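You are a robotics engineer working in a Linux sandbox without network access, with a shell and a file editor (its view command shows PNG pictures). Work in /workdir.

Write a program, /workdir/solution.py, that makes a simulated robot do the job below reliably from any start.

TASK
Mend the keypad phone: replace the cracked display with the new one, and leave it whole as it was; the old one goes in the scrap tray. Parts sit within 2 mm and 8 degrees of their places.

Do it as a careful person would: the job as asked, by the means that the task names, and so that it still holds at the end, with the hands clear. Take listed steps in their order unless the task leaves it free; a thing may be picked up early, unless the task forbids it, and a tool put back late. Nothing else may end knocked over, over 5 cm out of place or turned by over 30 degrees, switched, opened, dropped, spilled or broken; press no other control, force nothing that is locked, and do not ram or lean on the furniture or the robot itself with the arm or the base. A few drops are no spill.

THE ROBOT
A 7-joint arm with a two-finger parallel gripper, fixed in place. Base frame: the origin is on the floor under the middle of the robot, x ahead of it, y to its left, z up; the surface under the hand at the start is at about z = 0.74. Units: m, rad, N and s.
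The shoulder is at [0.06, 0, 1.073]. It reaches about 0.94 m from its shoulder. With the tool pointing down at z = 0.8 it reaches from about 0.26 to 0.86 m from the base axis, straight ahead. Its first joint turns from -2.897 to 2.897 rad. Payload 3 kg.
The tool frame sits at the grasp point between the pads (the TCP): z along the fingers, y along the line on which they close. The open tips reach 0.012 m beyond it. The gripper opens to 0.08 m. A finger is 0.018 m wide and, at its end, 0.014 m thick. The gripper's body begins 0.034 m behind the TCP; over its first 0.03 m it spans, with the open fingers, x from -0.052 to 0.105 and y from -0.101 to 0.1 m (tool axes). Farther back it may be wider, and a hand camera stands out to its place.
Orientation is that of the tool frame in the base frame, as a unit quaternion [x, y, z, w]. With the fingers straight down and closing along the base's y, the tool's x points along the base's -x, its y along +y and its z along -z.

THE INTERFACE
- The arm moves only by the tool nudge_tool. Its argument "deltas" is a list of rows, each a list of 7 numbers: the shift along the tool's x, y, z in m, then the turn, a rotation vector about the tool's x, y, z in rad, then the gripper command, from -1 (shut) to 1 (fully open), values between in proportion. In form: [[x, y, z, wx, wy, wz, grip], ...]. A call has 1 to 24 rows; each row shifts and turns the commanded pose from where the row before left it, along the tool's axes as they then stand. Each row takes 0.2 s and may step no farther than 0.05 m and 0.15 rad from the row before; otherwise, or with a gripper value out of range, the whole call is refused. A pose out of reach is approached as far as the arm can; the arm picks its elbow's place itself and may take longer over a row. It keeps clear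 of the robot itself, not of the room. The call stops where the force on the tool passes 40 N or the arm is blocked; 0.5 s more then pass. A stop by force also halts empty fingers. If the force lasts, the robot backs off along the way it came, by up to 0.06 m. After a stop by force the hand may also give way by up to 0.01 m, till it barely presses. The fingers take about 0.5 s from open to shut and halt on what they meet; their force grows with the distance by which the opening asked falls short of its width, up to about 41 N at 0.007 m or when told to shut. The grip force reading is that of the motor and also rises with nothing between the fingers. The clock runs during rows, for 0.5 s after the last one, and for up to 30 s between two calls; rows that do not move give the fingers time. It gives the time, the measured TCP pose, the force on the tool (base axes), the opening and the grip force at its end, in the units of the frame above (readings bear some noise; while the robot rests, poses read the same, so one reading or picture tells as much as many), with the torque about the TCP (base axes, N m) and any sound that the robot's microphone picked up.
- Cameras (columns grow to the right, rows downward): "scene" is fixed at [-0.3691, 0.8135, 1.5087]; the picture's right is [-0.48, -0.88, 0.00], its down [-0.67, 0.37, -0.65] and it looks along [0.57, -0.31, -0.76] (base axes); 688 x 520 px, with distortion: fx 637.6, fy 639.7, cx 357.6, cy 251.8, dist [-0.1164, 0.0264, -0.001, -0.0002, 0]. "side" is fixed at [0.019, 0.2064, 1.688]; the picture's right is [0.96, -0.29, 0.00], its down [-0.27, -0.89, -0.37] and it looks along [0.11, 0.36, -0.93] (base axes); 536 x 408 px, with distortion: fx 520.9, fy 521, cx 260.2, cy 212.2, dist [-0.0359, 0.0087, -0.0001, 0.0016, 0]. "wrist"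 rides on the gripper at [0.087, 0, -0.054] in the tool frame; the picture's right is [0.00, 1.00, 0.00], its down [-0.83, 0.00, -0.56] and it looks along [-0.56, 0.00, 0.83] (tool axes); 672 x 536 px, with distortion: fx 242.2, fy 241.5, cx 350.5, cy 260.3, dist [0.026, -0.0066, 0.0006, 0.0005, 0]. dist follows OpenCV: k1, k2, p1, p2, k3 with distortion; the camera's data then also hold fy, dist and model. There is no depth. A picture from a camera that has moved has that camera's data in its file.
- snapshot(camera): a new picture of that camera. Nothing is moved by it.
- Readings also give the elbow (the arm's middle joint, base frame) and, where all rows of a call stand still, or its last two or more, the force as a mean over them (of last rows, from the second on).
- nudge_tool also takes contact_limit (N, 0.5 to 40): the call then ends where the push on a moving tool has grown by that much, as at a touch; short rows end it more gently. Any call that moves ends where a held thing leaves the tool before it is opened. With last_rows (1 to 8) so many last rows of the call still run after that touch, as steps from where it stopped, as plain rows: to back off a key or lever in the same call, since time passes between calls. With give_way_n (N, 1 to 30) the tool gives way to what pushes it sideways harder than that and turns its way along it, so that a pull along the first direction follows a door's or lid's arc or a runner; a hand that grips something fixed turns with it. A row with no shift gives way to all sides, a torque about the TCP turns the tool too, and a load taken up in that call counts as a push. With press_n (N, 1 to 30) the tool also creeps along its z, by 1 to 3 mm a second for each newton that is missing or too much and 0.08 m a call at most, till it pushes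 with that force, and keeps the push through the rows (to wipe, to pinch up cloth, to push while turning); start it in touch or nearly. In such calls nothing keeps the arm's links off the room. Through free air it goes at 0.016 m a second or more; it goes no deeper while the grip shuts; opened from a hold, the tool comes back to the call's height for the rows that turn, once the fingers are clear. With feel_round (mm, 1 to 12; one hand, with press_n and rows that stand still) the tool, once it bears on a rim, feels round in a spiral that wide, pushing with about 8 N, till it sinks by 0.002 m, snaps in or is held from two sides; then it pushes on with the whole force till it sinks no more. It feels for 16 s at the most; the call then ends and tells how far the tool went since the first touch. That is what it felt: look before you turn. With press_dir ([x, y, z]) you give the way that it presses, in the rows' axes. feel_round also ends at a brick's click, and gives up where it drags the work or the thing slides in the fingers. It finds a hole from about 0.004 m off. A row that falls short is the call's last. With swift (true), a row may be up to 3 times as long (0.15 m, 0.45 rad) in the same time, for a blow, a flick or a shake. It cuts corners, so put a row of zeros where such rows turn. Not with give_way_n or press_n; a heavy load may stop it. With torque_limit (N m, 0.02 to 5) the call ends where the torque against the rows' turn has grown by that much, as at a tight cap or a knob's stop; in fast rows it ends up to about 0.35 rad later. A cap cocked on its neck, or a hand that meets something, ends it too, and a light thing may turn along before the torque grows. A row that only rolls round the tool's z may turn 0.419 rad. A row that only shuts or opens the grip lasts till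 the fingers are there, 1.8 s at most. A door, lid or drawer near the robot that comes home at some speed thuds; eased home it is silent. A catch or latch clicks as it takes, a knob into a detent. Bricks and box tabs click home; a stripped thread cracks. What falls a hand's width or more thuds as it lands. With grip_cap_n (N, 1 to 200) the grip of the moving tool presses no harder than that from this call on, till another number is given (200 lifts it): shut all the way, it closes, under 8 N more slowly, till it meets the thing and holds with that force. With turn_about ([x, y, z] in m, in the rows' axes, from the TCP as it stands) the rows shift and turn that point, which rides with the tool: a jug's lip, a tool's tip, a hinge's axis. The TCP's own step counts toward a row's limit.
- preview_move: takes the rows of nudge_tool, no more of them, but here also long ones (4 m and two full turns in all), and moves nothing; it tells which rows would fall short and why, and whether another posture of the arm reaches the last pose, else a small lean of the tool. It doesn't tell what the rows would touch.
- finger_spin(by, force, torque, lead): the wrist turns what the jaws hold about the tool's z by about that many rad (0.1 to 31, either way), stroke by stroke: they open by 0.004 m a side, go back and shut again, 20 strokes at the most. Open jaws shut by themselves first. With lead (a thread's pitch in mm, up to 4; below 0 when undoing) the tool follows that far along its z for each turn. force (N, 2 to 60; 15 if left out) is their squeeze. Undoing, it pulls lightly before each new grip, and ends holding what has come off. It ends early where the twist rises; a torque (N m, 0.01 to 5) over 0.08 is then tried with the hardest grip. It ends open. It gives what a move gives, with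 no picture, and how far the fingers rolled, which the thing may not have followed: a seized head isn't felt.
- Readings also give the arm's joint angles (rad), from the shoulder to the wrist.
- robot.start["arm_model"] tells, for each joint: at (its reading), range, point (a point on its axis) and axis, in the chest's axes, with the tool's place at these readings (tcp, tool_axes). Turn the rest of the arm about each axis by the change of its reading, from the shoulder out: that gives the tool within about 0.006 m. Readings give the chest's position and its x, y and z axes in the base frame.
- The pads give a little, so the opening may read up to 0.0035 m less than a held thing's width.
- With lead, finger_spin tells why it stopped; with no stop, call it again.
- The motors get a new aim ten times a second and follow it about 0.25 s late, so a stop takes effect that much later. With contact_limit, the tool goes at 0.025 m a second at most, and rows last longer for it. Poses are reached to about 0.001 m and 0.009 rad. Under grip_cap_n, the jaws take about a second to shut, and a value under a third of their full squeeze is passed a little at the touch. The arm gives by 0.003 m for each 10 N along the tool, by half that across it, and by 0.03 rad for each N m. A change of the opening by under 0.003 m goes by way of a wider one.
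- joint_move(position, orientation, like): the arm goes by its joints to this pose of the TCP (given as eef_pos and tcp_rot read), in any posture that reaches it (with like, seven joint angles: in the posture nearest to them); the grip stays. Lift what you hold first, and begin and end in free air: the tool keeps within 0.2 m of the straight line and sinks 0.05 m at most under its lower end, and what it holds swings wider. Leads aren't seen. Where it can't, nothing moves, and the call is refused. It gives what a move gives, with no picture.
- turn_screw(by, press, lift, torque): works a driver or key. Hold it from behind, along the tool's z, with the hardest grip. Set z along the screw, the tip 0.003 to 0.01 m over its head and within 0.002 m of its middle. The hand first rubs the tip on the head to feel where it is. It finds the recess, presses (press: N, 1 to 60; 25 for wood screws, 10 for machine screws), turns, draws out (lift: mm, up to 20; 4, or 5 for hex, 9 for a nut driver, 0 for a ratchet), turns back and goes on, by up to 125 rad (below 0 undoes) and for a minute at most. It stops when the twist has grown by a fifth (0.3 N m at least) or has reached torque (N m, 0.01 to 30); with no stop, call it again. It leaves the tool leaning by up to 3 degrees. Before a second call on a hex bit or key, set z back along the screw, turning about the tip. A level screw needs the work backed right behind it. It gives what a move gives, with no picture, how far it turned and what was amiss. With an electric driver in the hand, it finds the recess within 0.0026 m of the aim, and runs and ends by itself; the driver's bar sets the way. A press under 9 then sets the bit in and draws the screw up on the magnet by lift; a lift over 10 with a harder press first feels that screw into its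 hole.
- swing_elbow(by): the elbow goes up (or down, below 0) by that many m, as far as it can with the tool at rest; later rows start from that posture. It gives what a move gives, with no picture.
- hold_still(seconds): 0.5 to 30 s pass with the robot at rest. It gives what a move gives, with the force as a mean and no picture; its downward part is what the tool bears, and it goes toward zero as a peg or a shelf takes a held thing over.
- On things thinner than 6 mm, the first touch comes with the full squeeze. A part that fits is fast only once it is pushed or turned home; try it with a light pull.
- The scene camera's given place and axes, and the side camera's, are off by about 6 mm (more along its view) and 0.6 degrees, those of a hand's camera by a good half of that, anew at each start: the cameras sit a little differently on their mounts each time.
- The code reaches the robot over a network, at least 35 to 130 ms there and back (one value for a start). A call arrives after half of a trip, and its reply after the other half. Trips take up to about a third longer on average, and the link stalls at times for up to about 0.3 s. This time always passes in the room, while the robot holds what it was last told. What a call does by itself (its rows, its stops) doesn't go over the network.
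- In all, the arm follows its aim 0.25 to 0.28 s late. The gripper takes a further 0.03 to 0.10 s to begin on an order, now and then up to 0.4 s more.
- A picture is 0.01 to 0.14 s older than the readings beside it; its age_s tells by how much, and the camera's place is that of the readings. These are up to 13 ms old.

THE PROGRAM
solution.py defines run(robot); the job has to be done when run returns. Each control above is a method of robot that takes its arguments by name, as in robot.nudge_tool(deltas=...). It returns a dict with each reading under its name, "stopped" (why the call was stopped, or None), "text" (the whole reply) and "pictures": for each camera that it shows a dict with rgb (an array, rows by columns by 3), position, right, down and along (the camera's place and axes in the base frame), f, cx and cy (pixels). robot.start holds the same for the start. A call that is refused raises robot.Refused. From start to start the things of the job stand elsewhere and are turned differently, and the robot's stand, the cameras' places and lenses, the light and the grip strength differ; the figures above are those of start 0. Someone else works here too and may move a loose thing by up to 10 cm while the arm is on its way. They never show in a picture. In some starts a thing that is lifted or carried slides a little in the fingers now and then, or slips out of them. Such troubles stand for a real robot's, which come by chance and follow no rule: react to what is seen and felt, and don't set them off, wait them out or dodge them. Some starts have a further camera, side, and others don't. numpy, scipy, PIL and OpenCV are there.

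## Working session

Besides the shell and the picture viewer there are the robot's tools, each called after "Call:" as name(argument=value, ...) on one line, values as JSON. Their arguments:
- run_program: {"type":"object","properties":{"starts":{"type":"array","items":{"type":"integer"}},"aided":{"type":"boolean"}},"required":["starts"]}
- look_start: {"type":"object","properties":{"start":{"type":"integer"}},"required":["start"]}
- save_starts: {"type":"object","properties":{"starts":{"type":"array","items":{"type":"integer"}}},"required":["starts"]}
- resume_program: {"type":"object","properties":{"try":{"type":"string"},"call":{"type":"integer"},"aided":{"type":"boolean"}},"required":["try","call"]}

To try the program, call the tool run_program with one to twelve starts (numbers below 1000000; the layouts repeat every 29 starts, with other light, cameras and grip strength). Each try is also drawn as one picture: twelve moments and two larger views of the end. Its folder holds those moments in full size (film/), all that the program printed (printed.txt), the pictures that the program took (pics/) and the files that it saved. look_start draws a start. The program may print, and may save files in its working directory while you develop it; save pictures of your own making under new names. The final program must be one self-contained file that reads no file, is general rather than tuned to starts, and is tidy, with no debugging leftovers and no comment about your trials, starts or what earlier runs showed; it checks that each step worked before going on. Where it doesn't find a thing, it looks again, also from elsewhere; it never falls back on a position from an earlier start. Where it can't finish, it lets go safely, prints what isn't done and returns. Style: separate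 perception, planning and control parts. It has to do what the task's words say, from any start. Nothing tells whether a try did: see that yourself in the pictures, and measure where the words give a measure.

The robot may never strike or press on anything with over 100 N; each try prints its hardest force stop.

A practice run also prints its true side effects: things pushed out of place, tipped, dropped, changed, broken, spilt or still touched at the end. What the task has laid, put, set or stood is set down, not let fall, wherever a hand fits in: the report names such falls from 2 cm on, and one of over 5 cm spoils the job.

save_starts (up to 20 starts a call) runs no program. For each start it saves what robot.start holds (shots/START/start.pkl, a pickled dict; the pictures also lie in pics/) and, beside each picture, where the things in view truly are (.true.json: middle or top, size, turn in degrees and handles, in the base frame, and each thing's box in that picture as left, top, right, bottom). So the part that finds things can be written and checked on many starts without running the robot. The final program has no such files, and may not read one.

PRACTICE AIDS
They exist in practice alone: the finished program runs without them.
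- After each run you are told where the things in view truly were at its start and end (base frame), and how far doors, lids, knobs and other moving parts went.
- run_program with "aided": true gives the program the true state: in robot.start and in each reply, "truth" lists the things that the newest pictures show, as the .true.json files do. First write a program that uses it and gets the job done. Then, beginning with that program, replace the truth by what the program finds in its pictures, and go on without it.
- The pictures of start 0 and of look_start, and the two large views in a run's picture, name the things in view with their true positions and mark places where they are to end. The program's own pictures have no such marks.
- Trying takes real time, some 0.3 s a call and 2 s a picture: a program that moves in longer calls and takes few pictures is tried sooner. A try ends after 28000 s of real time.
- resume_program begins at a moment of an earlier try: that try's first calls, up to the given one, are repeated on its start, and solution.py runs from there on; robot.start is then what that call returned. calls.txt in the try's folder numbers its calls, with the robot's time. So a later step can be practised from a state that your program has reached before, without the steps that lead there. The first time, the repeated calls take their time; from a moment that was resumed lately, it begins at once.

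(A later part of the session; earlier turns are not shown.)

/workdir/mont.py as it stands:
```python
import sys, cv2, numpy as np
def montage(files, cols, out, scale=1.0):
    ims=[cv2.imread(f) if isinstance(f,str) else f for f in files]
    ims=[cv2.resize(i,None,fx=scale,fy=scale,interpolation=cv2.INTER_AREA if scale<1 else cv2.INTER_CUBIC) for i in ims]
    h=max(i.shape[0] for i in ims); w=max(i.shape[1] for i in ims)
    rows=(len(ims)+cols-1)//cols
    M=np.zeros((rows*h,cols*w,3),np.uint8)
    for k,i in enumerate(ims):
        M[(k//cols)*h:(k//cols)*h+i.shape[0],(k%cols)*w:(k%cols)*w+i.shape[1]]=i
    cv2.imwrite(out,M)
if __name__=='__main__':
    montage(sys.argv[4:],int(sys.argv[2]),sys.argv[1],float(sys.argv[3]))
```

View /workdir/v/scenes1.png

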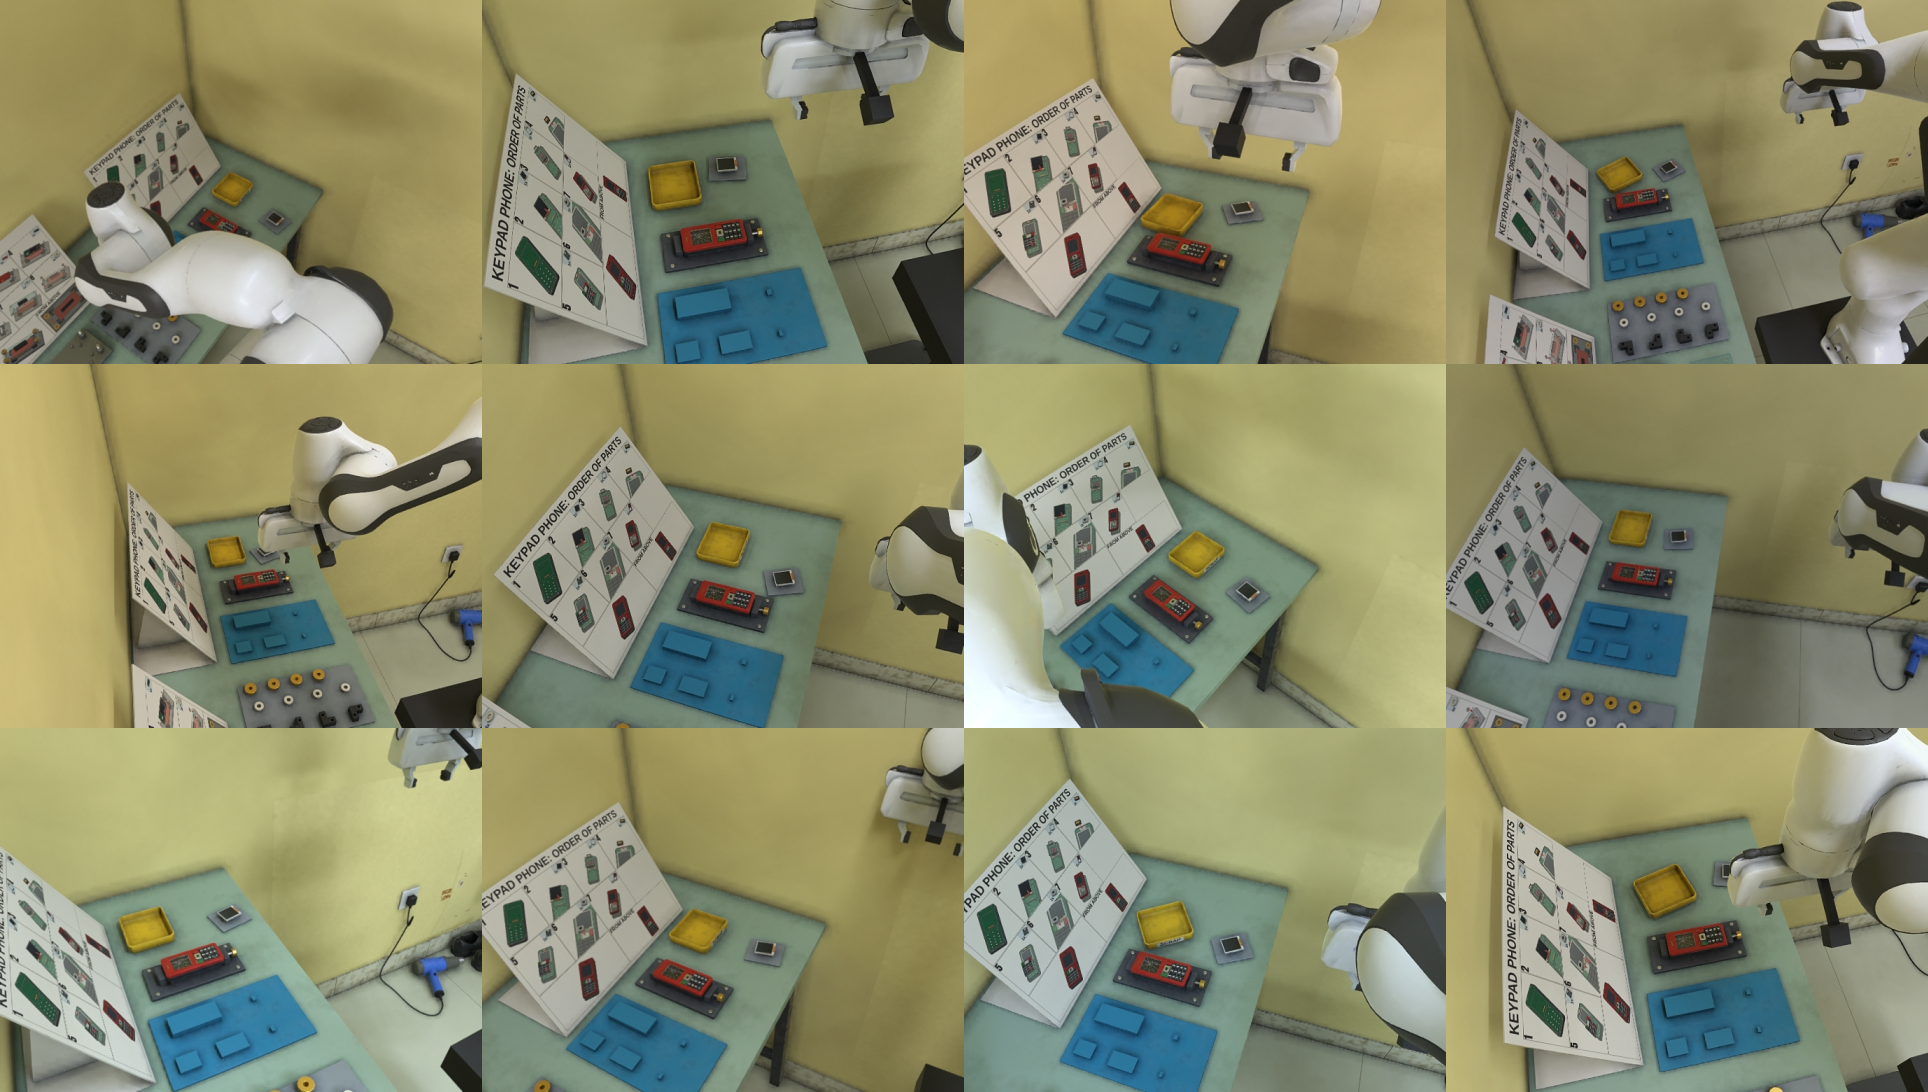

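View /workdir/v/a.png

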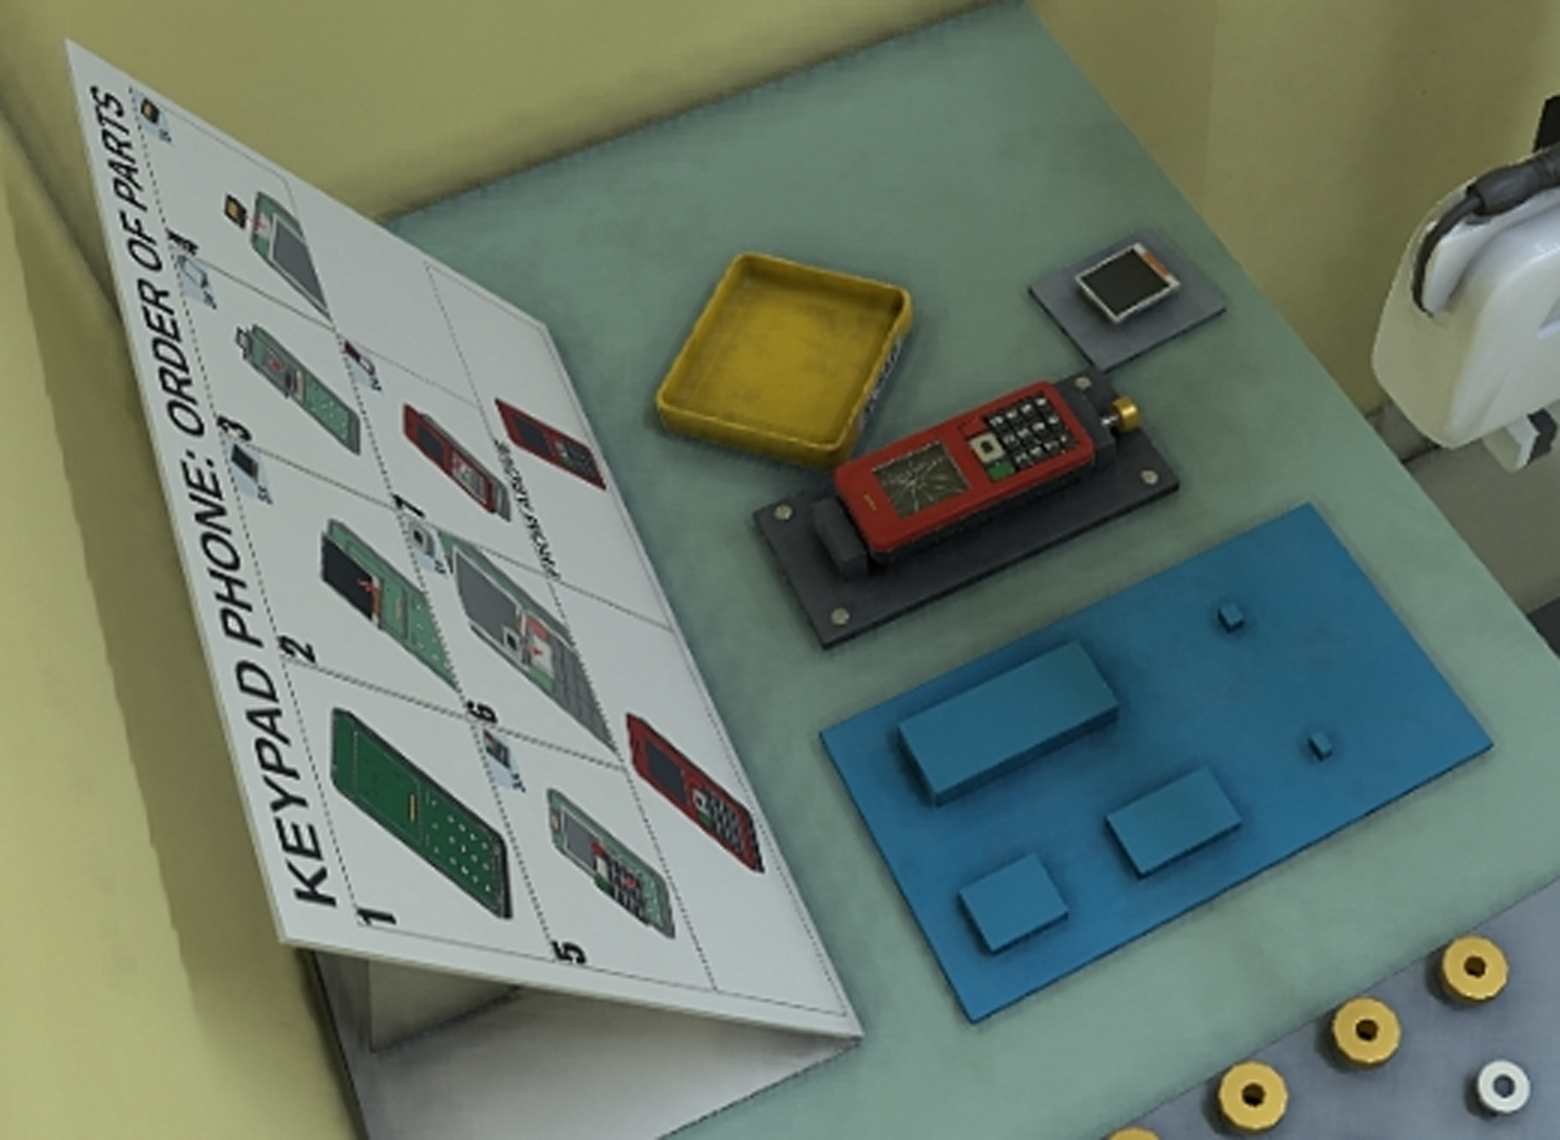

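```bash
cd /workdir; cat > devlib.py <<'E'
import numpy as np, cv2, json, pickle
from scipy.spatial.transform import Rotation as Rot
def Rz(a): return Rot.from_euler('z',a).as_matrix()
def Rx(a): return Rot.from_euler('x',a).as_matrix()
def Ry(a): return Rot.from_euler('y',a).as_matrix()
def down(yaw):
    """tool z down, tool x along heading yaw"""
    c,s=np.cos(yaw),np.sin(yaw)
    return np.array([[c,s,0],[s,-c,0],[0,0,-1.]]).T
class Arm:
    def __init__(s,robot):
        s.r=robot; s.last=robot.start; s.g=s.last['opening']/0.04-1; s.g=min(1,max(-1,s.g))
    @property
    def p(s): return np.array(s.last['eef_pos'])
    @property
    def R(s): return Rot.from_quat(s.last['tcp_rot']).as_matrix()
    def rows(s,p0,R0,p,R,step=0.04,turn=0.13,g=None):
        rv=Rot.from_matrix(R0.T@R).as_rotvec()
        n=int(max(1,np.ceil(np.linalg.norm(p-p0)/step),np.ceil(np.linalg.norm(rv)/turn)))
        out=[];Rc=R0
        for i in range(n):
            out.append(list(Rc.T@(p-p0)/n)+list(rv/n)+[s.g if g is None else g]); Rc=Rc@Rot.from_rotvec(rv/n).as_matrix()
        return out
    def call(s,rows,**k):
        for i in range(0,len(rows),24):
            s.last=s.r.nudge_tool(deltas=[[float(x) for x in r] for r in rows[i:i+24]],**k)
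            if s.last['stopped']: break
        return s.last
    def move(s,p,R=None,step=0.04,still=1,**k):
        R=s.R if R is None else R
        p=np.array(p,float)
        s.call(s.rows(s.p,s.R,p,R,step)+[[0]*6+[s.g]]*still,**k)
        e=(s.p-p)*1000; er=Rot.from_matrix(s.R@R.T).as_rotvec()*1000
        print('move',np.round(p,4),'err mm',np.round(e,1),'mrad',np.round(er,1),'F',s.last['contact_force'],'op',s.last['opening'],s.last['gripper_force'],s.last['stopped'],'t',s.last['time_s'])
        return s.last
    def grip(s,w,n=3,**k):
        s.g=float(np.clip(w/0.04-1,-1,1)); s.call([[0]*6+[s.g]]*n,**k)
        print('grip',w,'F',s.last['contact_force'],'op',s.last['opening'],s.last['gripper_force'],s.last['stopped'])
        return s.last
E
cat > solution.py <<'E'
import sys; sys.path.insert(0,'/workdir')
from devlib import *
def run(robot):
    print(dir(robot))
    a=Arm(robot)
    T={t['name']:t for t in robot.start['truth']}
    c=np.array(T['front cover']['centre'])
    R=down(-np.pi/2)
    r=a.move(c+[0,-0.03,0.25],R)
    print(r['text']); print(r.keys(), r['pictures'].keys())
    for h in (0.12,0.06,0.03):
        a.move(c+[0,0,h],R)
    a.move(c+[0,0.03,0.03],R)
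    a.move(c+[0,-0.03,0.03],R)
    a.move(c+[0,-0.03,0.15],R)
    for dx in (-0.18,-0.08,0.02):
        a.move(c+[dx,0.03,0.13],R@Ry(-0.35))
    print(a.last['text'])
E
```

```text
(no output)
```

Call:
run_program(starts=[0], aided=true)

```text
start 0: the program ran to its end; ended at 15 s after 10 calls; force stops 0; side effects: none; picture: runs/003_start0/film.png
truly, at the start (base frame, m): new display middle [0.197, 0.468, 0.755], turned 8.0 degrees; keypad middle [0.12, 0.572, 0.774], turned 0.0 degrees; menu rocker middle [0.12, 0.588, 0.777], turned 0.0 degrees; display frame middle [0.12, 0.625, 0.773], turned 0.0 degrees; front cover middle [0.12, 0.6, 0.774], turned 0.0 degrees; cracked display middle [0.12, 0.621, 0.772], turned 0.0 degrees; scrap top [0.237, 0.643, 0.744], turned -46.0 degrees; thumb nut middle [-0.193, 0.529, 0.752], turned 180.0 degrees; nylon washer middle [-0.238, 0.481, 0.755], turned 0.0 degrees; thumb nut middle [-0.193, 0.582, 0.752], turned 180.0 degrees; nylon washer middle [-0.238, 0.547, 0.755], turned 0.0 degrees; work rest middle [-0.035, 0.585, 0.75], turned 0.0 degrees; corner block middle [-0.301, 0.48, 0.753], turned 0.0 degrees; thumb nut middle [-0.193, 0.634, 0.752], turned 180.0 degrees; nylon washer middle [-0.238, 0.613, 0.755], turned 0.0 degrees; fittings board middle [-0.25, 0.58, 0.746], turned 0.0 degrees
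truly, at the end (base frame, m): new display middle [0.197, 0.468, 0.755], turned 8.0 degrees; keypad middle [0.12, 0.572, 0.774], turned 0.0 degrees; menu rocker middle [0.12, 0.588, 0.777], turned 0.0 degrees; display frame middle [0.12, 0.625, 0.773], turned 0.0 degrees; front cover middle [0.12, 0.6, 0.774], turned 0.0 degrees; cracked display middle [0.12, 0.621, 0.772], turned 0.0 degrees; scrap top [0.237, 0.643, 0.744], turned -46.0 degrees; scrap tray middle [0.237, 0.643, 0.751], turned -46.0 degrees; keypad phone leaflet middle [0.117, 0.846, 0.873], turned -1.0 degrees; work rest middle [-0.035, 0.585, 0.75], turned 0.0 degrees; display rest middle [0.197, 0.468, 0.746], turned 5.0 degrees; thumb nut middle [-0.193, 0.634, 0.752], turned 180.0 degrees; thumb nut middle [-0.193, 0.582, 0.752], turned 180.0 degrees; thumb nut middle [-0.193, 0.687, 0.752], turned 180.0 degrees; thumb nut middle [-0.193, 0.529, 0.752], turned 180.0 degrees; nylon washer middle [-0.238, 0.613, 0.755], turned 0.0 degrees
_ne__', '__new__', '__reduce__', '__reduce_ex__', '__repr__', '__setattr__', '__sizeof__', '__static_attributes__', '__str__', '__subclasshook__', '__weakref__', '_answer', '_n', 'start']
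move [0.12  0.57  1.024] err mm [-0.5 -1.4 -1.1] mrad [-1.4  4.2  1.4] F [0.5, 0.4, 0.6] op 0.0799 0.1 None t 3.4
time_s: 3.4
eef_pos: [0.1195, 0.5686, 1.0229]
tcp_rot: [0.708, -0.707, -0.001, 0.002]
contact_force: [0.5, 0.4, 0.6]
ft_torque: [-0.01, 0.01, -0.04]
opening: 0.0799
gripper_force: 0.1
joint angles: [1.183, 0.126, 0.291, 2.046, -0.04, 0.979, -0.079]
elbow: [0.082, 0.1169, 1.3756]
joints allow a turn about the tool's z of: [2.094, -3.491]
chest position: [0.0001, 0.0001, 1.073]
chest axes: [[1.0, 0.0, 0.0], [0.0, 1.0, 0.0], [0.0, 0.0, 1.0]]
dict_keys(['stopped', 'text', 'time_s', 'eef_pos', 'tcp_rot', 'contact_force', 'ft_torque', 'opening', 'gripper_force', 'joint angles', 'elbow', "joints allow a turn about the tool's z of", 'chest position', 'chest axes', 'truth', 'pictures']) dict_keys([])
move [0.12  0.6   0.894] err mm [3.3 0.3 1.8] mrad [ 1.4 -1.4 -0. ] F [1.0, -0.5, -0.2] op 0.0799 0.0 None t 5.0
move [0.12  0.6   0.834] err mm [-0.7  0.3 -2.5] mrad [ 1.4 -1.4 -0. ] F [-0.5, 0.6, -1.0] op 0.0799 0.1 None t 6.2
move [0.12  0.6   0.804] err mm [-0.7  0.6  1.7] mrad [-1.4 -1.4 -2.8] F [-0.7, 0.9, -0.1] op 0.0799 0.0 None t 7.2
move [0.12  0.63  0.804] err mm [-0.2  0.1 -0.8] mrad [-1.4 -1.4 -2.8] F [-0.4, 0.5, 0.2] op 0.0799 0.1 None t 8.2
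move [0.12  0.57  0.804] err mm [-1.2 -1.6  1.2] mrad [ 0.  -2.8 -2.8] F [0.6, -0.1, -0.3] op 0.0799 0.1 None t 9.4
move [0.12  0.57  0.924] err mm [2.6 0.9 0.5] mrad [-1.4  1.4  8.5] F [0.6, 0.0, 0.8] op 0.0799 0.1 None t 10.8
move [-0.06   0.63   0.904] err mm [-1.9  2.3 -3.1] mrad [ 4.   5.2 -4.8] F [-0.9, 0.0, -0.6] op 0.0799 0.0 None t 12.6
move [0.04  0.63  0.904] err mm [ 3.9 -1.3  1.9] mrad [-0.2 -3.3  2.3] F [-0.1, -0.2, -0.4] op 0.0799 0.0 None t 14.0
move [0.14  0.63  0.904] err mm [-1.3 -0.2  2.6] mrad [-0.2 -3.3  2.3] F [-0.1, 0.1, -0.3] op 0.0799 0.0 None t 15.4
time_s: 15.4
eef_pos: [0.1387, 0.6298, 0.9066]
tcp_rot: [0.697, -0.695, -0.122, -0.124]
contact_force: [-0.1, 0.1, -0.3]
ft_torque: [-0.01, -0.04, 0.04]
opening: 0.0799
gripper_force: 0.0
joint angles: [1.114, 0.396, 0.316, 2.147, -0.216, 0.276, 0.009]
elbow: [0.1251, 0.1831, 1.333]
joints allow a turn about the tool's z of: [2.967, -4.189]
chest position: [0.0001, 0.0001, 1.073]
chest axes: [[1.0, -0.0001, 0.0], [0.0001, 1.0, 0.0], [0.0, 0.0, 1.0]]
```

```bash
cd /workdir; cat > solution.py <<'E'
import sys; sys.path.insert(0,'/workdir')
from devlib import *
def run(robot):
    a=Arm(robot)
    T={t['name']:t for t in robot.start['truth']}
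    c=np.array(T['front cover']['centre'])
    R=down(-np.pi/2)
    def snap():
        r=robot.snapshot(camera='wrist'); print('snap',r.get('eef_pos'),r.get('time_s'),list(r.keys())); return r
    def show(tag):
        print(tag,a.last['eef_pos'],a.last['tcp_rot'],a.last['time_s'])
    r=a.move(c+[0,-0.03,0.25],R); snap()
    for i in range(3):
        a.call([[0]*6+[1]]*2); show('zero')
    a.last=robot.hold_still(seconds=2); show('hold')
    for i in range(4):
        a.call([[0,0,0.02,0,0,0,1]]*1); show('z+20')
    for i in range(4):
        a.call([[0.0003,0,0,0,0,0,1]]*1); show('x+.3')
    for i in range(4):
        a.call([[0,0.001,0,0,0,0,1]]*1); show('y+1')
    for i in range(4):
        a.call([[0,-0.001,0,0,0,0,1]]*1); show('y-1')
    for h in (0.12,0.06,0.025):
        a.move(c+[0,0,h],R,still=3); a.move(c+[0,0,h],R,still=3); a.move(c+[0,0,h],R,still=3);snap()
    a.move(c+[0,0.03,0.025],R); snap()
    a.move(c+[0,-0.03,0.025],R); snap()
    a.move(c+[0,-0.03,0.15],R)
    for dx in (-0.13,-0.03,0.07):
        a.move(c+[dx,0.10,0.15],R@Ry(-0.35)); snap()
E
```

```text
(no output)
```

Call:
run_program(starts=[0], aided=true)

```text
start 0: the program ran to its end; ended at 44 s after 45 calls; force stops 0; side effects: none; picture: runs/004_start0/film.png
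truly, at the start (base frame, m): new display middle [0.197, 0.468, 0.755], turned 8.0 degrees; keypad middle [0.12, 0.572, 0.774], turned 0.0 degrees; menu rocker middle [0.12, 0.588, 0.777], turned 0.0 degrees; display frame middle [0.12, 0.625, 0.773], turned 0.0 degrees; front cover middle [0.12, 0.6, 0.774], turned 0.0 degrees; cracked display middle [0.12, 0.621, 0.772], turned 0.0 degrees; scrap top [0.237, 0.643, 0.744], turned -46.0 degrees; thumb nut middle [-0.193, 0.529, 0.752], turned 180.0 degrees; nylon washer middle [-0.238, 0.481, 0.755], turned 0.0 degrees; thumb nut middle [-0.193, 0.582, 0.752], turned 180.0 degrees; nylon washer middle [-0.238, 0.547, 0.755], turned 0.0 degrees; work rest middle [-0.035, 0.585, 0.75], turned 0.0 degrees; corner block middle [-0.301, 0.48, 0.753], turned 0.0 degrees; thumb nut middle [-0.193, 0.634, 0.752], turned 180.0 degrees; nylon washer middle [-0.238, 0.613, 0.755], turned 0.0 degrees; fittings board middle [-0.25, 0.58, 0.746], turned 0.0 degrees
truly, at the end (base frame, m): new display middle [0.197, 0.468, 0.755], turned 8.0 degrees; ear speaker middle [0.12, 0.649, 0.774], turned 0.0 degrees; keypad middle [0.12, 0.572, 0.774], turned 0.0 degrees; menu rocker middle [0.12, 0.588, 0.777], turned 0.0 degrees; display frame middle [0.12, 0.625, 0.773], turned 0.0 degrees; front cover middle [0.12, 0.6, 0.774], turned 0.0 degrees; cracked display middle [0.12, 0.621, 0.772], turned 0.0 degrees; scrap top [0.237, 0.643, 0.744], turned -46.0 degrees; keypad phone leaflet middle [0.117, 0.846, 0.873], turned -1.0 degrees; scrap tray middle [0.237, 0.643, 0.751], turned -46.0 degrees; display rest middle [0.197, 0.468, 0.746], turned 5.0 degrees; work rest middle [-0.035, 0.585, 0.75], turned 0.0 degrees; thumb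 nut middle [-0.193, 0.687, 0.752], turned 180.0 degrees; thumb nut middle [-0.193, 0.634, 0.752], turned 180.0 degrees; thumb nut middle [-0.193, 0.582, 0.752], turned 180.0 degrees
] 18.9
y-1 [0.1175, 0.5685, 0.9442] [-0.705, 0.71, 0.001, -0.001] 19.7
y-1 [0.1174, 0.5684, 0.944] [-0.705, 0.71, 0.001, -0.001] 20.5
y-1 [0.1193, 0.567, 0.9437] [-0.705, 0.71, 0.001, -0.001] 21.3
y-1 [0.1198, 0.5681, 0.9446] [-0.705, 0.71, 0.001, -0.001] 22.1
move [0.12  0.6   0.894] err mm [-3.2  0.5 -1.5] mrad [0.  0.  2.8] F [0.5, -0.9, 0.5] op 0.0799 0.1 None t 23.7
move [0.12  0.6   0.894] err mm [1.5 0.2 0.6] mrad [0.  0.  2.8] F [0.2, -0.4, -0.7] op 0.0799 0.1 None t 25.1
move [0.12  0.6   0.894] err mm [0.6 0.6 0.5] mrad [0.  0.  2.8] F [-0.2, -0.3, -0.2] op 0.0799 0.0 None t 26.5
snap None None ['stopped', 'text', 'taken', 'truth', 'pictures']
move [0.12  0.6   0.834] err mm [ 0.3 -0.5  1. ] mrad [0.  0.  2.8] F [-0.6, -0.2, 0.2] op 0.0799 0.0 None t 28.1
move [0.12  0.6   0.834] err mm [ 0.2 -0.4 -0. ] mrad [ 0.   0.  -5.7] F [-0.2, 0.2, 0.2] op 0.0799 0.1 None t 29.5
move [0.12  0.6   0.834] err mm [ 0.6  0.3 -0.8] mrad [0.  0.  2.8] F [0.6, -0.6, 0.1] op 0.0799 0.0 None t 31.0
snap None None ['stopped', 'text', 'taken', 'truth', 'pictures']
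move [0.12  0.6   0.799] err mm [1.7 0.5 1.5] mrad [0.  0.  2.8] F [-0.1, 0.3, 0.1] op 0.0799 0.0 None t 32.5
move [0.12  0.6   0.799] err mm [-0.3 -0.3 -0.8] mrad [ 0.   0.  -5.7] F [0.0, 0.1, 0.2] op 0.0799 0.1 None t 33.9
move [0.12  0.6   0.799] err mm [ 0.2  0.6 -0.9] mrad [0.  0.  2.8] F [-0.1, -0.1, -0.2] op 0.0799 0.2 None t 35.2
snap None None ['stopped', 'text', 'taken', 'truth', 'pictures']
move [0.12  0.63  0.799] err mm [-0.7 -0.5 -1.5] mrad [0.  0.  2.8] F [-0.2, -0.3, 0.4] op 0.0799 0.1 None t 36.4
snap None None ['stopped', 'text', 'taken', 'truth', 'pictures']
move [0.12  0.57  0.799] err mm [-0.7  0.4 -1.3] mrad [ 2.8  0.  -7.1] F [0.4, -0.6, -0.2] op 0.0799 0.2 None t 37.8
snap None None ['stopped', 'text', 'taken', 'truth', 'pictures']
move [0.12  0.57  0.924] err mm [-1.7 -2.9  4.2] mrad [-7.1 -4.2  2.8] F [-0.3, 0.4, 0.3] op 0.0799 0.0 None t 39.5
move [-0.01   0.7    0.924] err mm [-1.3  3.5 -1.9] mrad [-0.2  3.3 -2.3] F [-0.4, 1.3, -1.5] op 0.0799 0.0 None t 41.2
snap None None ['stopped', 'text', 'taken', 'truth', 'pictures']
move [0.09  0.7   0.924] err mm [ 1.8 -1.5  3.2] mrad [ 6.8 -4.2 -0.7] F [-0.5, 0.7, 0.2] op 0.0799 0.0 None t 42.7
snap None None ['stopped', 'text', 'taken', 'truth', 'pictures']
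move [0.19  0.7   0.924] err mm [ 0.4  0.9 -0.2] mrad [-1.8 -2.1  3.9] F [-0.3, -0.2, 0.4] op 0.0799 0.0 None t 44.2
snap None None ['stopped', 'text', 'taken', 'truth', 'pictures']
```

```bash
cd /workdir; head -24 runs/004_start0/printed.txt; ls runs/004_start0 runs/004_start0/pics; head -8 runs/004_start0/calls.txt; python3 mont.py v/a.png 3 1 $(ls runs/004_start0/pics/*wrist.png | tail -9)
```

```text
move [0.12  0.57  1.024] err mm [-0.6 -1.  -0.8] mrad [-0.   2.8 -5.7] F [0.4, 0.4, 0.6] op 0.0799 0.1 None t 3.4
snap None None ['stopped', 'text', 'taken', 'truth', 'pictures']
zero [0.1192, 0.569, 1.0233] [-0.705, 0.71, 0.001, -0.001] 4.5
zero [0.1192, 0.569, 1.0233] [-0.705, 0.71, 0.001, -0.001] 5.5
zero [0.1192, 0.569, 1.0233] [-0.705, 0.71, 0.001, -0.001] 6.5
hold [0.1192, 0.569, 1.0233] [-0.705, 0.71, 0.001, -0.001] 9.0
z+20 [0.1194, 0.5693, 1.0022] [-0.705, 0.71, 0.001, -0.001] 10.1
z+20 [0.1192, 0.5693, 0.983] [-0.705, 0.71, 0.001, -0.001] 10.9
z+20 [0.1192, 0.5696, 0.9618] [-0.705, 0.71, 0.001, -0.001] 11.7
z+20 [0.1193, 0.5699, 0.9423] [-0.705, 0.71, 0.001, -0.001] 12.4
x+.3 [0.1207, 0.5702, 0.9422] [-0.705, 0.71, 0.001, -0.001] 13.2
x+.3 [0.1202, 0.5691, 0.9433] [-0.705, 0.71, 0.001, -0.001] 14.0
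x+.3 [0.1202, 0.5692, 0.9432] [-0.705, 0.71, 0.001, -0.001] 14.8
x+.3 [0.1202, 0.5692, 0.9432] [-0.705, 0.71, 0.001, -0.001] 15.6
y+1 [0.1198, 0.5683, 0.9444] [-0.705, 0.71, 0.001, -0.001] 16.4
y+1 [0.1188, 0.5688, 0.944] [-0.705, 0.71, 0.001, -0.001] 17.3
y+1 [0.1163, 0.5686, 0.9428] [-0.705, 0.71, 0.001, -0.001] 18.1
y+1 [0.1165, 0.5686, 0.9428] [-0.705, 0.71, 0.001, -0.001] 18.9
y-1 [0.1175, 0.5685, 0.9442] [-0.705, 0.71, 0.001, -0.001] 19.7
y-1 [0.1174, 0.5684, 0.944] [-0.705, 0.71, 0.001, -0.001] 20.5
y-1 [0.1193, 0.567, 0.9437] [-0.705, 0.71, 0.001, -0.001] 21.3
y-1 [0.1198, 0.5681, 0.9446] [-0.705, 0.71, 0.001, -0.001] 22.1
move [0.12  0.6   0.894] err mm [-3.2  0.5 -1.5] mrad [0.  0.  2.8] F [0.5, -0.9, 0.5] op 0.0799 0.1 None t 23.7
move [0.12  0.6   0.894] err mm [1.5 0.2 0.6] mrad [0.  0.  2.8] F [0.2, -0.4, -0.7] op 0.0799 0.1 None t 25.1
runs/004_start0:
calls.txt
film
film.png
pics
printed.txt
solution.py

runs/004_start0/pics:
000_scene.json
000_scene.png
000_side.json
000_side.png
000_wrist.json
000_wrist.png
002_wrist.json
002_wrist.png
030_wrist.json
030_wrist.png
035_wrist.json
035_wrist.png
040_wrist.json
040_wrist.png
042_wrist.json
042_wrist.png
044_wrist.json
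044_wrist.png
048_wrist.json
048_wrist.png
050_wrist.json
050_wrist.png
052_wrist.json
052_wrist.png
1 3.4 s nudge_tool
2 3.5 s snapshot
3 4.5 s nudge_tool
4 5.5 s nudge_tool
5 6.5 s nudge_tool
6 9.0 s hold_still
7 10.1 s nudge_tool
8 10.9 s nudge_tool
```

View /workdir/v/a.png

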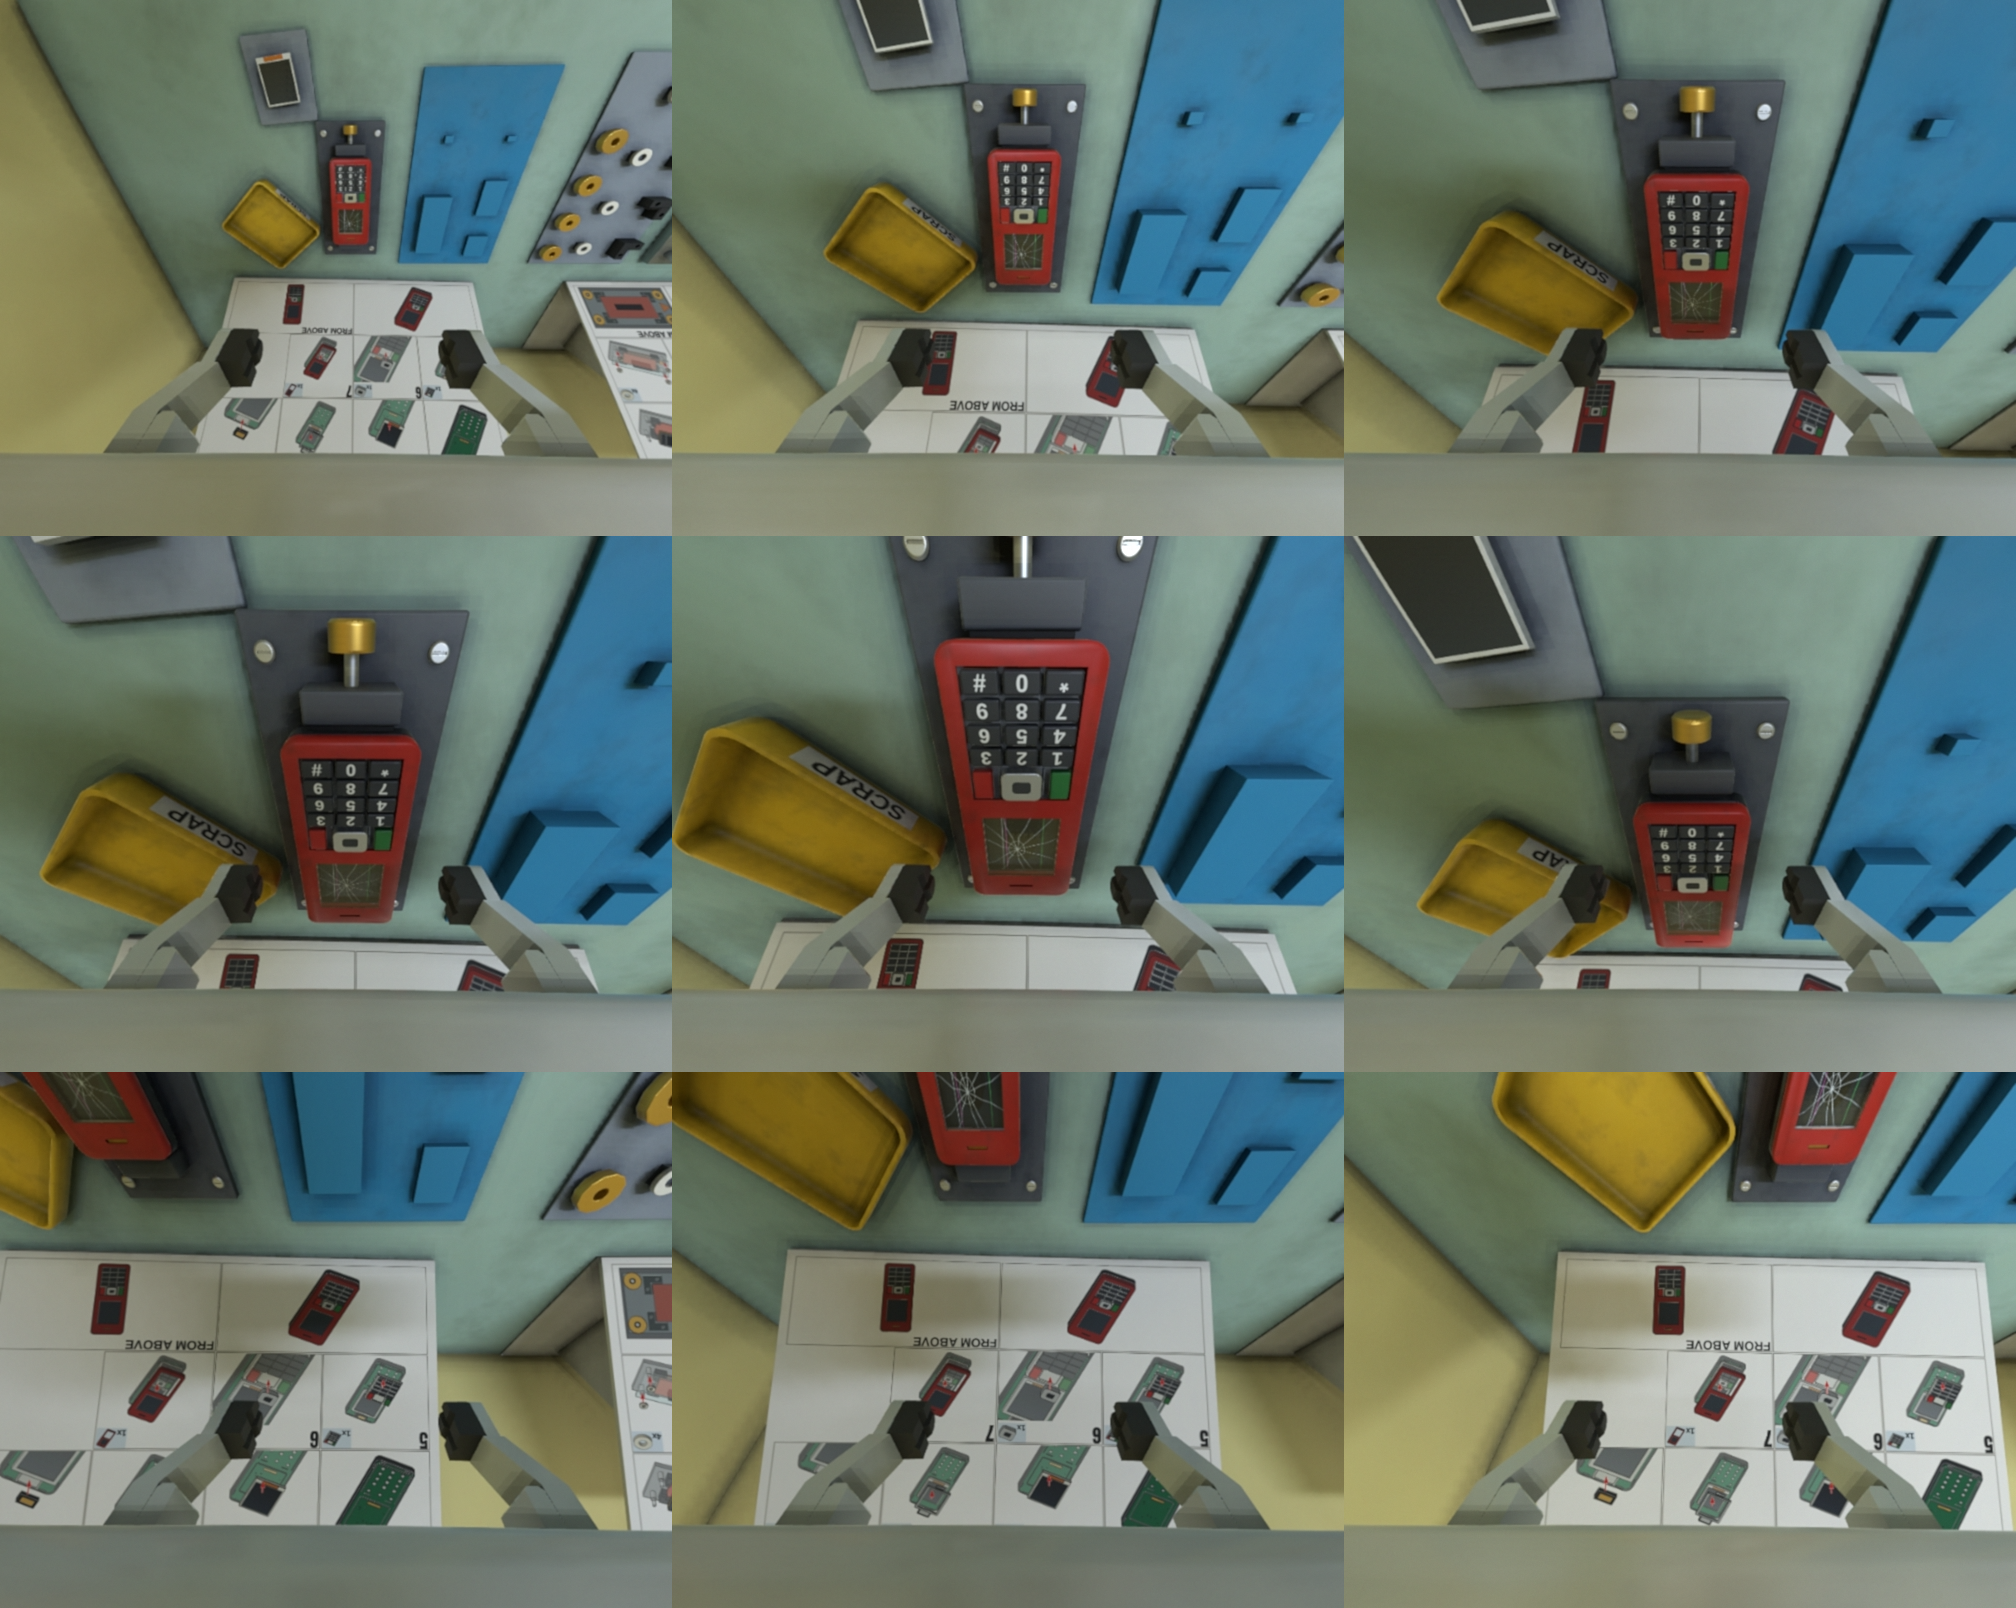

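```bash
cd /workdir; python3 - <<'E'
import json,glob
seen=set()
for f in glob.glob('shots/*/pics/*.true.json'):
    for t in json.load(open(f))['things']:
        if t['name'] not in seen:
            seen.add(t['name']); print(f,t)
E
cat runs/004_start0/pics/050_wrist.json
```

```text
shots/3/pics/000_wrist.true.json {'name': 'new display', 'centre': [0.656, 0.428, 0.755], 'size': [0.036, 0.042, 0.004], 'yaw': 33.0, 'tilt': 0, 'foot_top_z': [0.753, 0.757], 'box': [381, 304, 406, 322]}
shots/3/pics/000_wrist.true.json {'name': 'keypad', 'centre': [0.47, 0.472, 0.774], 'size': [0.04, 0.049, 0.008], 'yaw': 0.0, 'tilt': 0, 'foot_top_z': [0.77, 0.778], 'box': [417, 236, 448, 255]}
shots/3/pics/000_wrist.true.json {'name': 'menu rocker', 'centre': [0.47, 0.488, 0.777], 'size': [0.015, 0.012, 0.005], 'yaw': 0.0, 'tilt': 0, 'foot_top_z': [0.775, 0.78], 'box': [438, 241, 447, 250]}
shots/3/pics/000_wrist.true.json {'name': 'display frame', 'centre': [0.47, 0.524, 0.773], 'size': [0.039, 0.06, 0.005], 'yaw': 0.0, 'tilt': 0, 'foot_top_z': [0.77, 0.775], 'box': [449, 237, 476, 254]}
shots/3/pics/000_wrist.true.json {'name': 'front cover', 'centre': [0.47, 0.5, 0.774], 'size': [0.05, 0.116, 0.008], 'yaw': 0.0, 'tilt': 0, 'foot_top_z': [0.77, 0.778], 'box': [412, 230, 488, 258]}
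shots/3/pics/000_wrist.true.json {'name': 'cracked display', 'centre': [0.47, 0.521, 0.772], 'size': [0.036, 0.042, 0.004], 'yaw': 0.0, 'tilt': 0, 'foot_top_z': [0.77, 0.774], 'box': [450, 237, 475, 253]}
shots/3/pics/000_wrist.true.json {'name': 'scrap', 'top': [0.587, 0.567, 0.744], 'size': [0.104, 0.094], 'yaw': 173.0}
shots/3/pics/000_wrist.true.json {'name': 'work rest', 'centre': [0.315, 0.485, 0.75], 'size': [0.15, 0.26, 0.02], 'yaw': 0.0, 'tilt': 0, 'foot_top_z': [0.74, 0.759], 'box': [363, 72, 577, 193]}
shots/3/pics/000_wrist.true.json {'name': 'thumb nut', 'centre': [0.157, 0.429, 0.752], 'size': [0.027, 0.027, 0.014], 'yaw': 180.0, 'tilt': 0, 'foot_top_z': [0.745, 0.759], 'box': [430, -22, 455, -10]}
shots/3/pics/000_wrist.true.json {'name': 'nylon washer', 'centre': [0.112, 0.381, 0.755], 'size': [0.02, 0.02, 0.004], 'yaw': 0.0, 'tilt': 0, 'foot_top_z': [0.753, 0.757]}
shots/3/pics/000_wrist.true.json {'name': 'fittings board', 'centre': [0.1, 0.48, 0.746], 'size': [0.15, 0.27, 0.013], 'yaw': 0.0, 'tilt': 0, 'foot_top_z': [0.74, 0.753], 'box': [361, -22, 617, -1]}
shots/3/pics/000_wrist.true.json {'name': 'corner block', 'centre': [0.049, 0.379, 0.753], 'size': [0.029, 0.029, 0.017], 'yaw': 0.0, 'tilt': 0, 'foot_top_z': [0.745, 0.762]}
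shots/23/pics/000_wrist.true.json {'name': 'pressure plate', 'centre': [-0.015, 0.45, 0.756], 'size': [0.212, 0.094, 0.032], 'yaw': 0.0, 'tilt': 0, 'foot_top_z': [0.74, 0.772], 'box': [360, -22, 449, 147]}
shots/17/pics/000_wrist.true.json {'name': 'display rest', 'centre': [0.646, 0.466, 0.746], 'size': [0.07, 0.08, 0.013], 'yaw': -1.0, 'tilt': 0, 'foot_top_z': [0.74, 0.753], 'box': [423, 282, 471, 308]}
shots/2/pics/000_wrist.true.json {'name': 'scrap tray', 'centre': [0.425, 0.605, 0.751], 'size': [0.11, 0.1, 0.022], 'yaw': 0.0, 'tilt': 0, 'foot_top_z': [0.74, 0.762], 'box': [428, 245, 494, 294]}
shots/12/pics/000_wrist.true.json {'name': 'keypad phone leaflet', 'centre': [0.464, 0.793, 0.873], 'size': [0.42, 0.193, 0.265], 'yaw': 1.0, 'tilt': 0, 'foot_top_z': [0.74, 1.005], 'box': [481, 77, 706, 471]}
{"position": [0.0921, 0.5994, 0.9468], "right": [-1.0, 0.0009, -0.0052], "down": [-0.0037, 0.5804, 0.8144], "along": [0.0037, 0.8144, -0.5804], "f": 242.2, "cx": 350.5, "cy": 260.3, "fy": 241.5, "dist": [0.026, -0.0066, 0.0006, 0.0005, 0], "model": "radial", "age_s": 0.085}
```

```bash
cd /workdir; cat > solution.py <<'E'
import sys; sys.path.insert(0,'/workdir')
from devlib import *
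def run(robot):
    a=Arm(robot)
    T={t['name']:t for t in robot.start['truth']}
    c=np.array(T['front cover']['centre'])
    R=down(-np.pi/2)
    def snap():
        return robot.snapshot(camera='wrist')
    a.move(c+[0,-0.03,0.25],R)
    Rt=R@Ry(-0.35)
    n=np.array([0,-0.265,0.193]); n/=np.linalg.norm(n); u=np.array([0,0.193,0.265]); u/=np.linalg.norm(u)
    pc=np.array([0.117,0.846,0.873])
    for (dx,du) in [(-0.13,0.09),(-0.03,0.09),(0.05,0.09),(0.14,0.09),(0.05,0.01),(-0.05,0.01),(-0.14,0.01)]:
        cam=pc+[dx,0,0]+u*du+n*0.125
        p=cam-Rt@np.array([0.087,0,-0.054])
        a.move(p,Rt); snap()
    a.move(c+[0,-0.03,0.2],R)
    # side views of the phone
    for yaw in (np.pi, 0.0):
        R2=down(yaw)
        a.move(c+[0,-0.02,0.15],R2)
        a.move(c+[0,-0.0,0.03]-R2[:,0]*0.0,R2); snap()
        a.move(c+[0,-0.02,0.15],R2)
        a.move(c+[0,-0.02,0.15],R)
E
```

```text
(no output)
```

Call:
run_program(starts=[0], aided=true)

```text
start 0: the program ran to its end; ended at 37 s after 26 calls; force stops 0; side effects: none; picture: runs/005_start0/film.png
truly, at the start (base frame, m): new display middle [0.197, 0.468, 0.755], turned 8.0 degrees; keypad middle [0.12, 0.572, 0.774], turned 0.0 degrees; menu rocker middle [0.12, 0.588, 0.777], turned 0.0 degrees; display frame middle [0.12, 0.625, 0.773], turned 0.0 degrees; front cover middle [0.12, 0.6, 0.774], turned 0.0 degrees; cracked display middle [0.12, 0.621, 0.772], turned 0.0 degrees; scrap top [0.237, 0.643, 0.744], turned -46.0 degrees; thumb nut middle [-0.193, 0.529, 0.752], turned 180.0 degrees; nylon washer middle [-0.238, 0.481, 0.755], turned 0.0 degrees; thumb nut middle [-0.193, 0.582, 0.752], turned 180.0 degrees; nylon washer middle [-0.238, 0.547, 0.755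], turned 0.0 degrees; work rest middle [-0.035, 0.585, 0.75], turned 0.0 degrees; corner block middle [-0.301, 0.48, 0.753], turned 0.0 degrees; thumb nut middle [-0.193, 0.634, 0.752], turned 180.0 degrees; nylon washer middle [-0.238, 0.613, 0.755], turned 0.0 degrees; fittings board middle [-0.25, 0.58, 0.746], turned 0.0 degrees
truly, at the end (base frame, m): new display middle [0.197, 0.468, 0.755], turned 8.0 degrees; keypad middle [0.12, 0.572, 0.774], turned 0.0 degrees; menu rocker middle [0.12, 0.588, 0.777], turned 0.0 degrees; display frame middle [0.12, 0.625, 0.773], turned 0.0 degrees; front cover middle [0.12, 0.6, 0.774], turned 0.0 degrees; cracked display middle [0.12, 0.621, 0.772], turned 0.0 degrees; scrap top [0.237, 0.643, 0.744], turned -46.0 degrees; scrap tray middle [0.237, 0.643, 0.751], turned -46.0 degrees; display rest middle [0.197, 0.468, 0.746], turned 5.0 degrees; work rest middle [-0.035, 0.585, 0.75], turned 0.0 degrees; keypad phone leaflet middle [-0.008, 0.854, 0.873], turned 0.0 degrees; thumb nut middle [-0.193, 0.582, 0.752], turned 180.0 degrees; thumb nut middle [-0.193, 0.529, 0.752], turned 180.0 degrees; thumb nut middle [-0.193, 0.634, 0.752], turned 180.0 degrees; thumb nut middle [-0.193, 0.687, 0.752], turned 180.0 degrees; nylon washer middle [-0.238, 0.547, 0.755], turned 0.0 degrees
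move [0.12  0.57  1.024] err mm [-0.6 -1.  -1. ] mrad [ 1.4  4.2 -0. ] F [0.3, 0.4, 0.7] op 0.0799 0.1 None t 3.4
move [-0.013   0.8982  0.9984] err mm [ 19.  -41.5   3.2] mrad [-44.6  -3.4  -4.9] F [1.2, -0.6, -0.2] op 0.0799 0.0 None t 5.9
move [0.087  0.8982 0.9984] err mm [-77.5 -41.2   2.7] mrad [-43.2  -4.8  -5.2] F [0.3, 0.6, -0.8] op 0.0799 0.1 None t 6.8
move [0.167  0.8982 0.9984] err mm [-147.4  -39.7    2.1] mrad [-39.   -3.9  -2.1] F [0.2, -1.4, 0.5] op 0.0799 0.1 None t 7.7
move [0.257  0.8982 0.9984] err mm [-203.   -36.7    0.9] mrad [-29.   -2.3  -3.3] F [0.1, 0.4, 0.1] op 0.0799 0.0 None t 9.0
move [0.167  0.8511 0.9338] err mm [-1.1 -0.2  3.6] mrad [ 4.  -4.7  2. ] F [-1.8, -5.9, 7.5] op 0.0799 0.2 None t 11.1
move [0.067  0.8511 0.9338] err mm [ 4.  -1.1 -0.6] mrad [ 1.   1.6 -1.1] F [2.7, -5.1, 6.2] op 0.0799 0.0 None t 12.7
move [-0.023   0.8511  0.9338] err mm [-0.5 -2.  -1.3] mrad [-1.8  1.6 -1.1] F [1.1, -2.9, 4.3] op 0.0799 0.0 None t 14.2
move [0.12  0.57  0.974] err mm [0.6 1.8 0.9] mrad [-2.8  5.7  2.8] F [0.0, -0.3, 0.5] op 0.0799 0.0 None t 16.8
move [0.12  0.58  0.924] err mm [-1.2  1.8 -1.6] mrad [-2. -4.  0.] F [-0.2, 0.3, -0.3] op 0.0799 0.1 None t 20.2
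move [0.12  0.6   0.804] err mm [ 1.   0.4 -1.2] mrad [-2. -2.  2.] F [0.8, -0.1, 0.2] op 0.0799 0.1 None t 21.6
move [0.12  0.58  0.924] err mm [-0.8 -1.6  0.1] mrad [ 8.  4. -8.] F [-1.1, -0.1, -0.1] op 0.0799 0.0 None t 23.3
move [0.12  0.58  0.924] err mm [-0.1  0.6  1.3] mrad [ 1.4 -1.4  5.7] F [-0.4, 0.3, -1.1] op 0.0799 0.1 None t 26.7
move [0.12  0.58  0.924] err mm [-0.3  0.   0.5] mrad [-6. -4.  4.] F [-0.5, -0.3, 0.4] op 0.0799 0.0 None t 30.1
move [0.12  0.6   0.804] err mm [ 1.   0.1 -1.3] mrad [ 0.  2. -6.] F [0.1, 1.0, -0.2] op 0.0799 0.0 None t 31.7
move [0.12  0.58  0.924] err mm [-0.9  1.  -0.5] mrad [4. 0. 2.] F [1.1, -0.9, 0.9] op 0.0799 0.1 None t 33.4
move [0.12  0.58  0.924] err mm [ 0.  -1.   1.1] mrad [-1.4  1.4 -0. ] F [0.6, 0.2, 0.2] op 0.0799 0.0 None t 36.8
```

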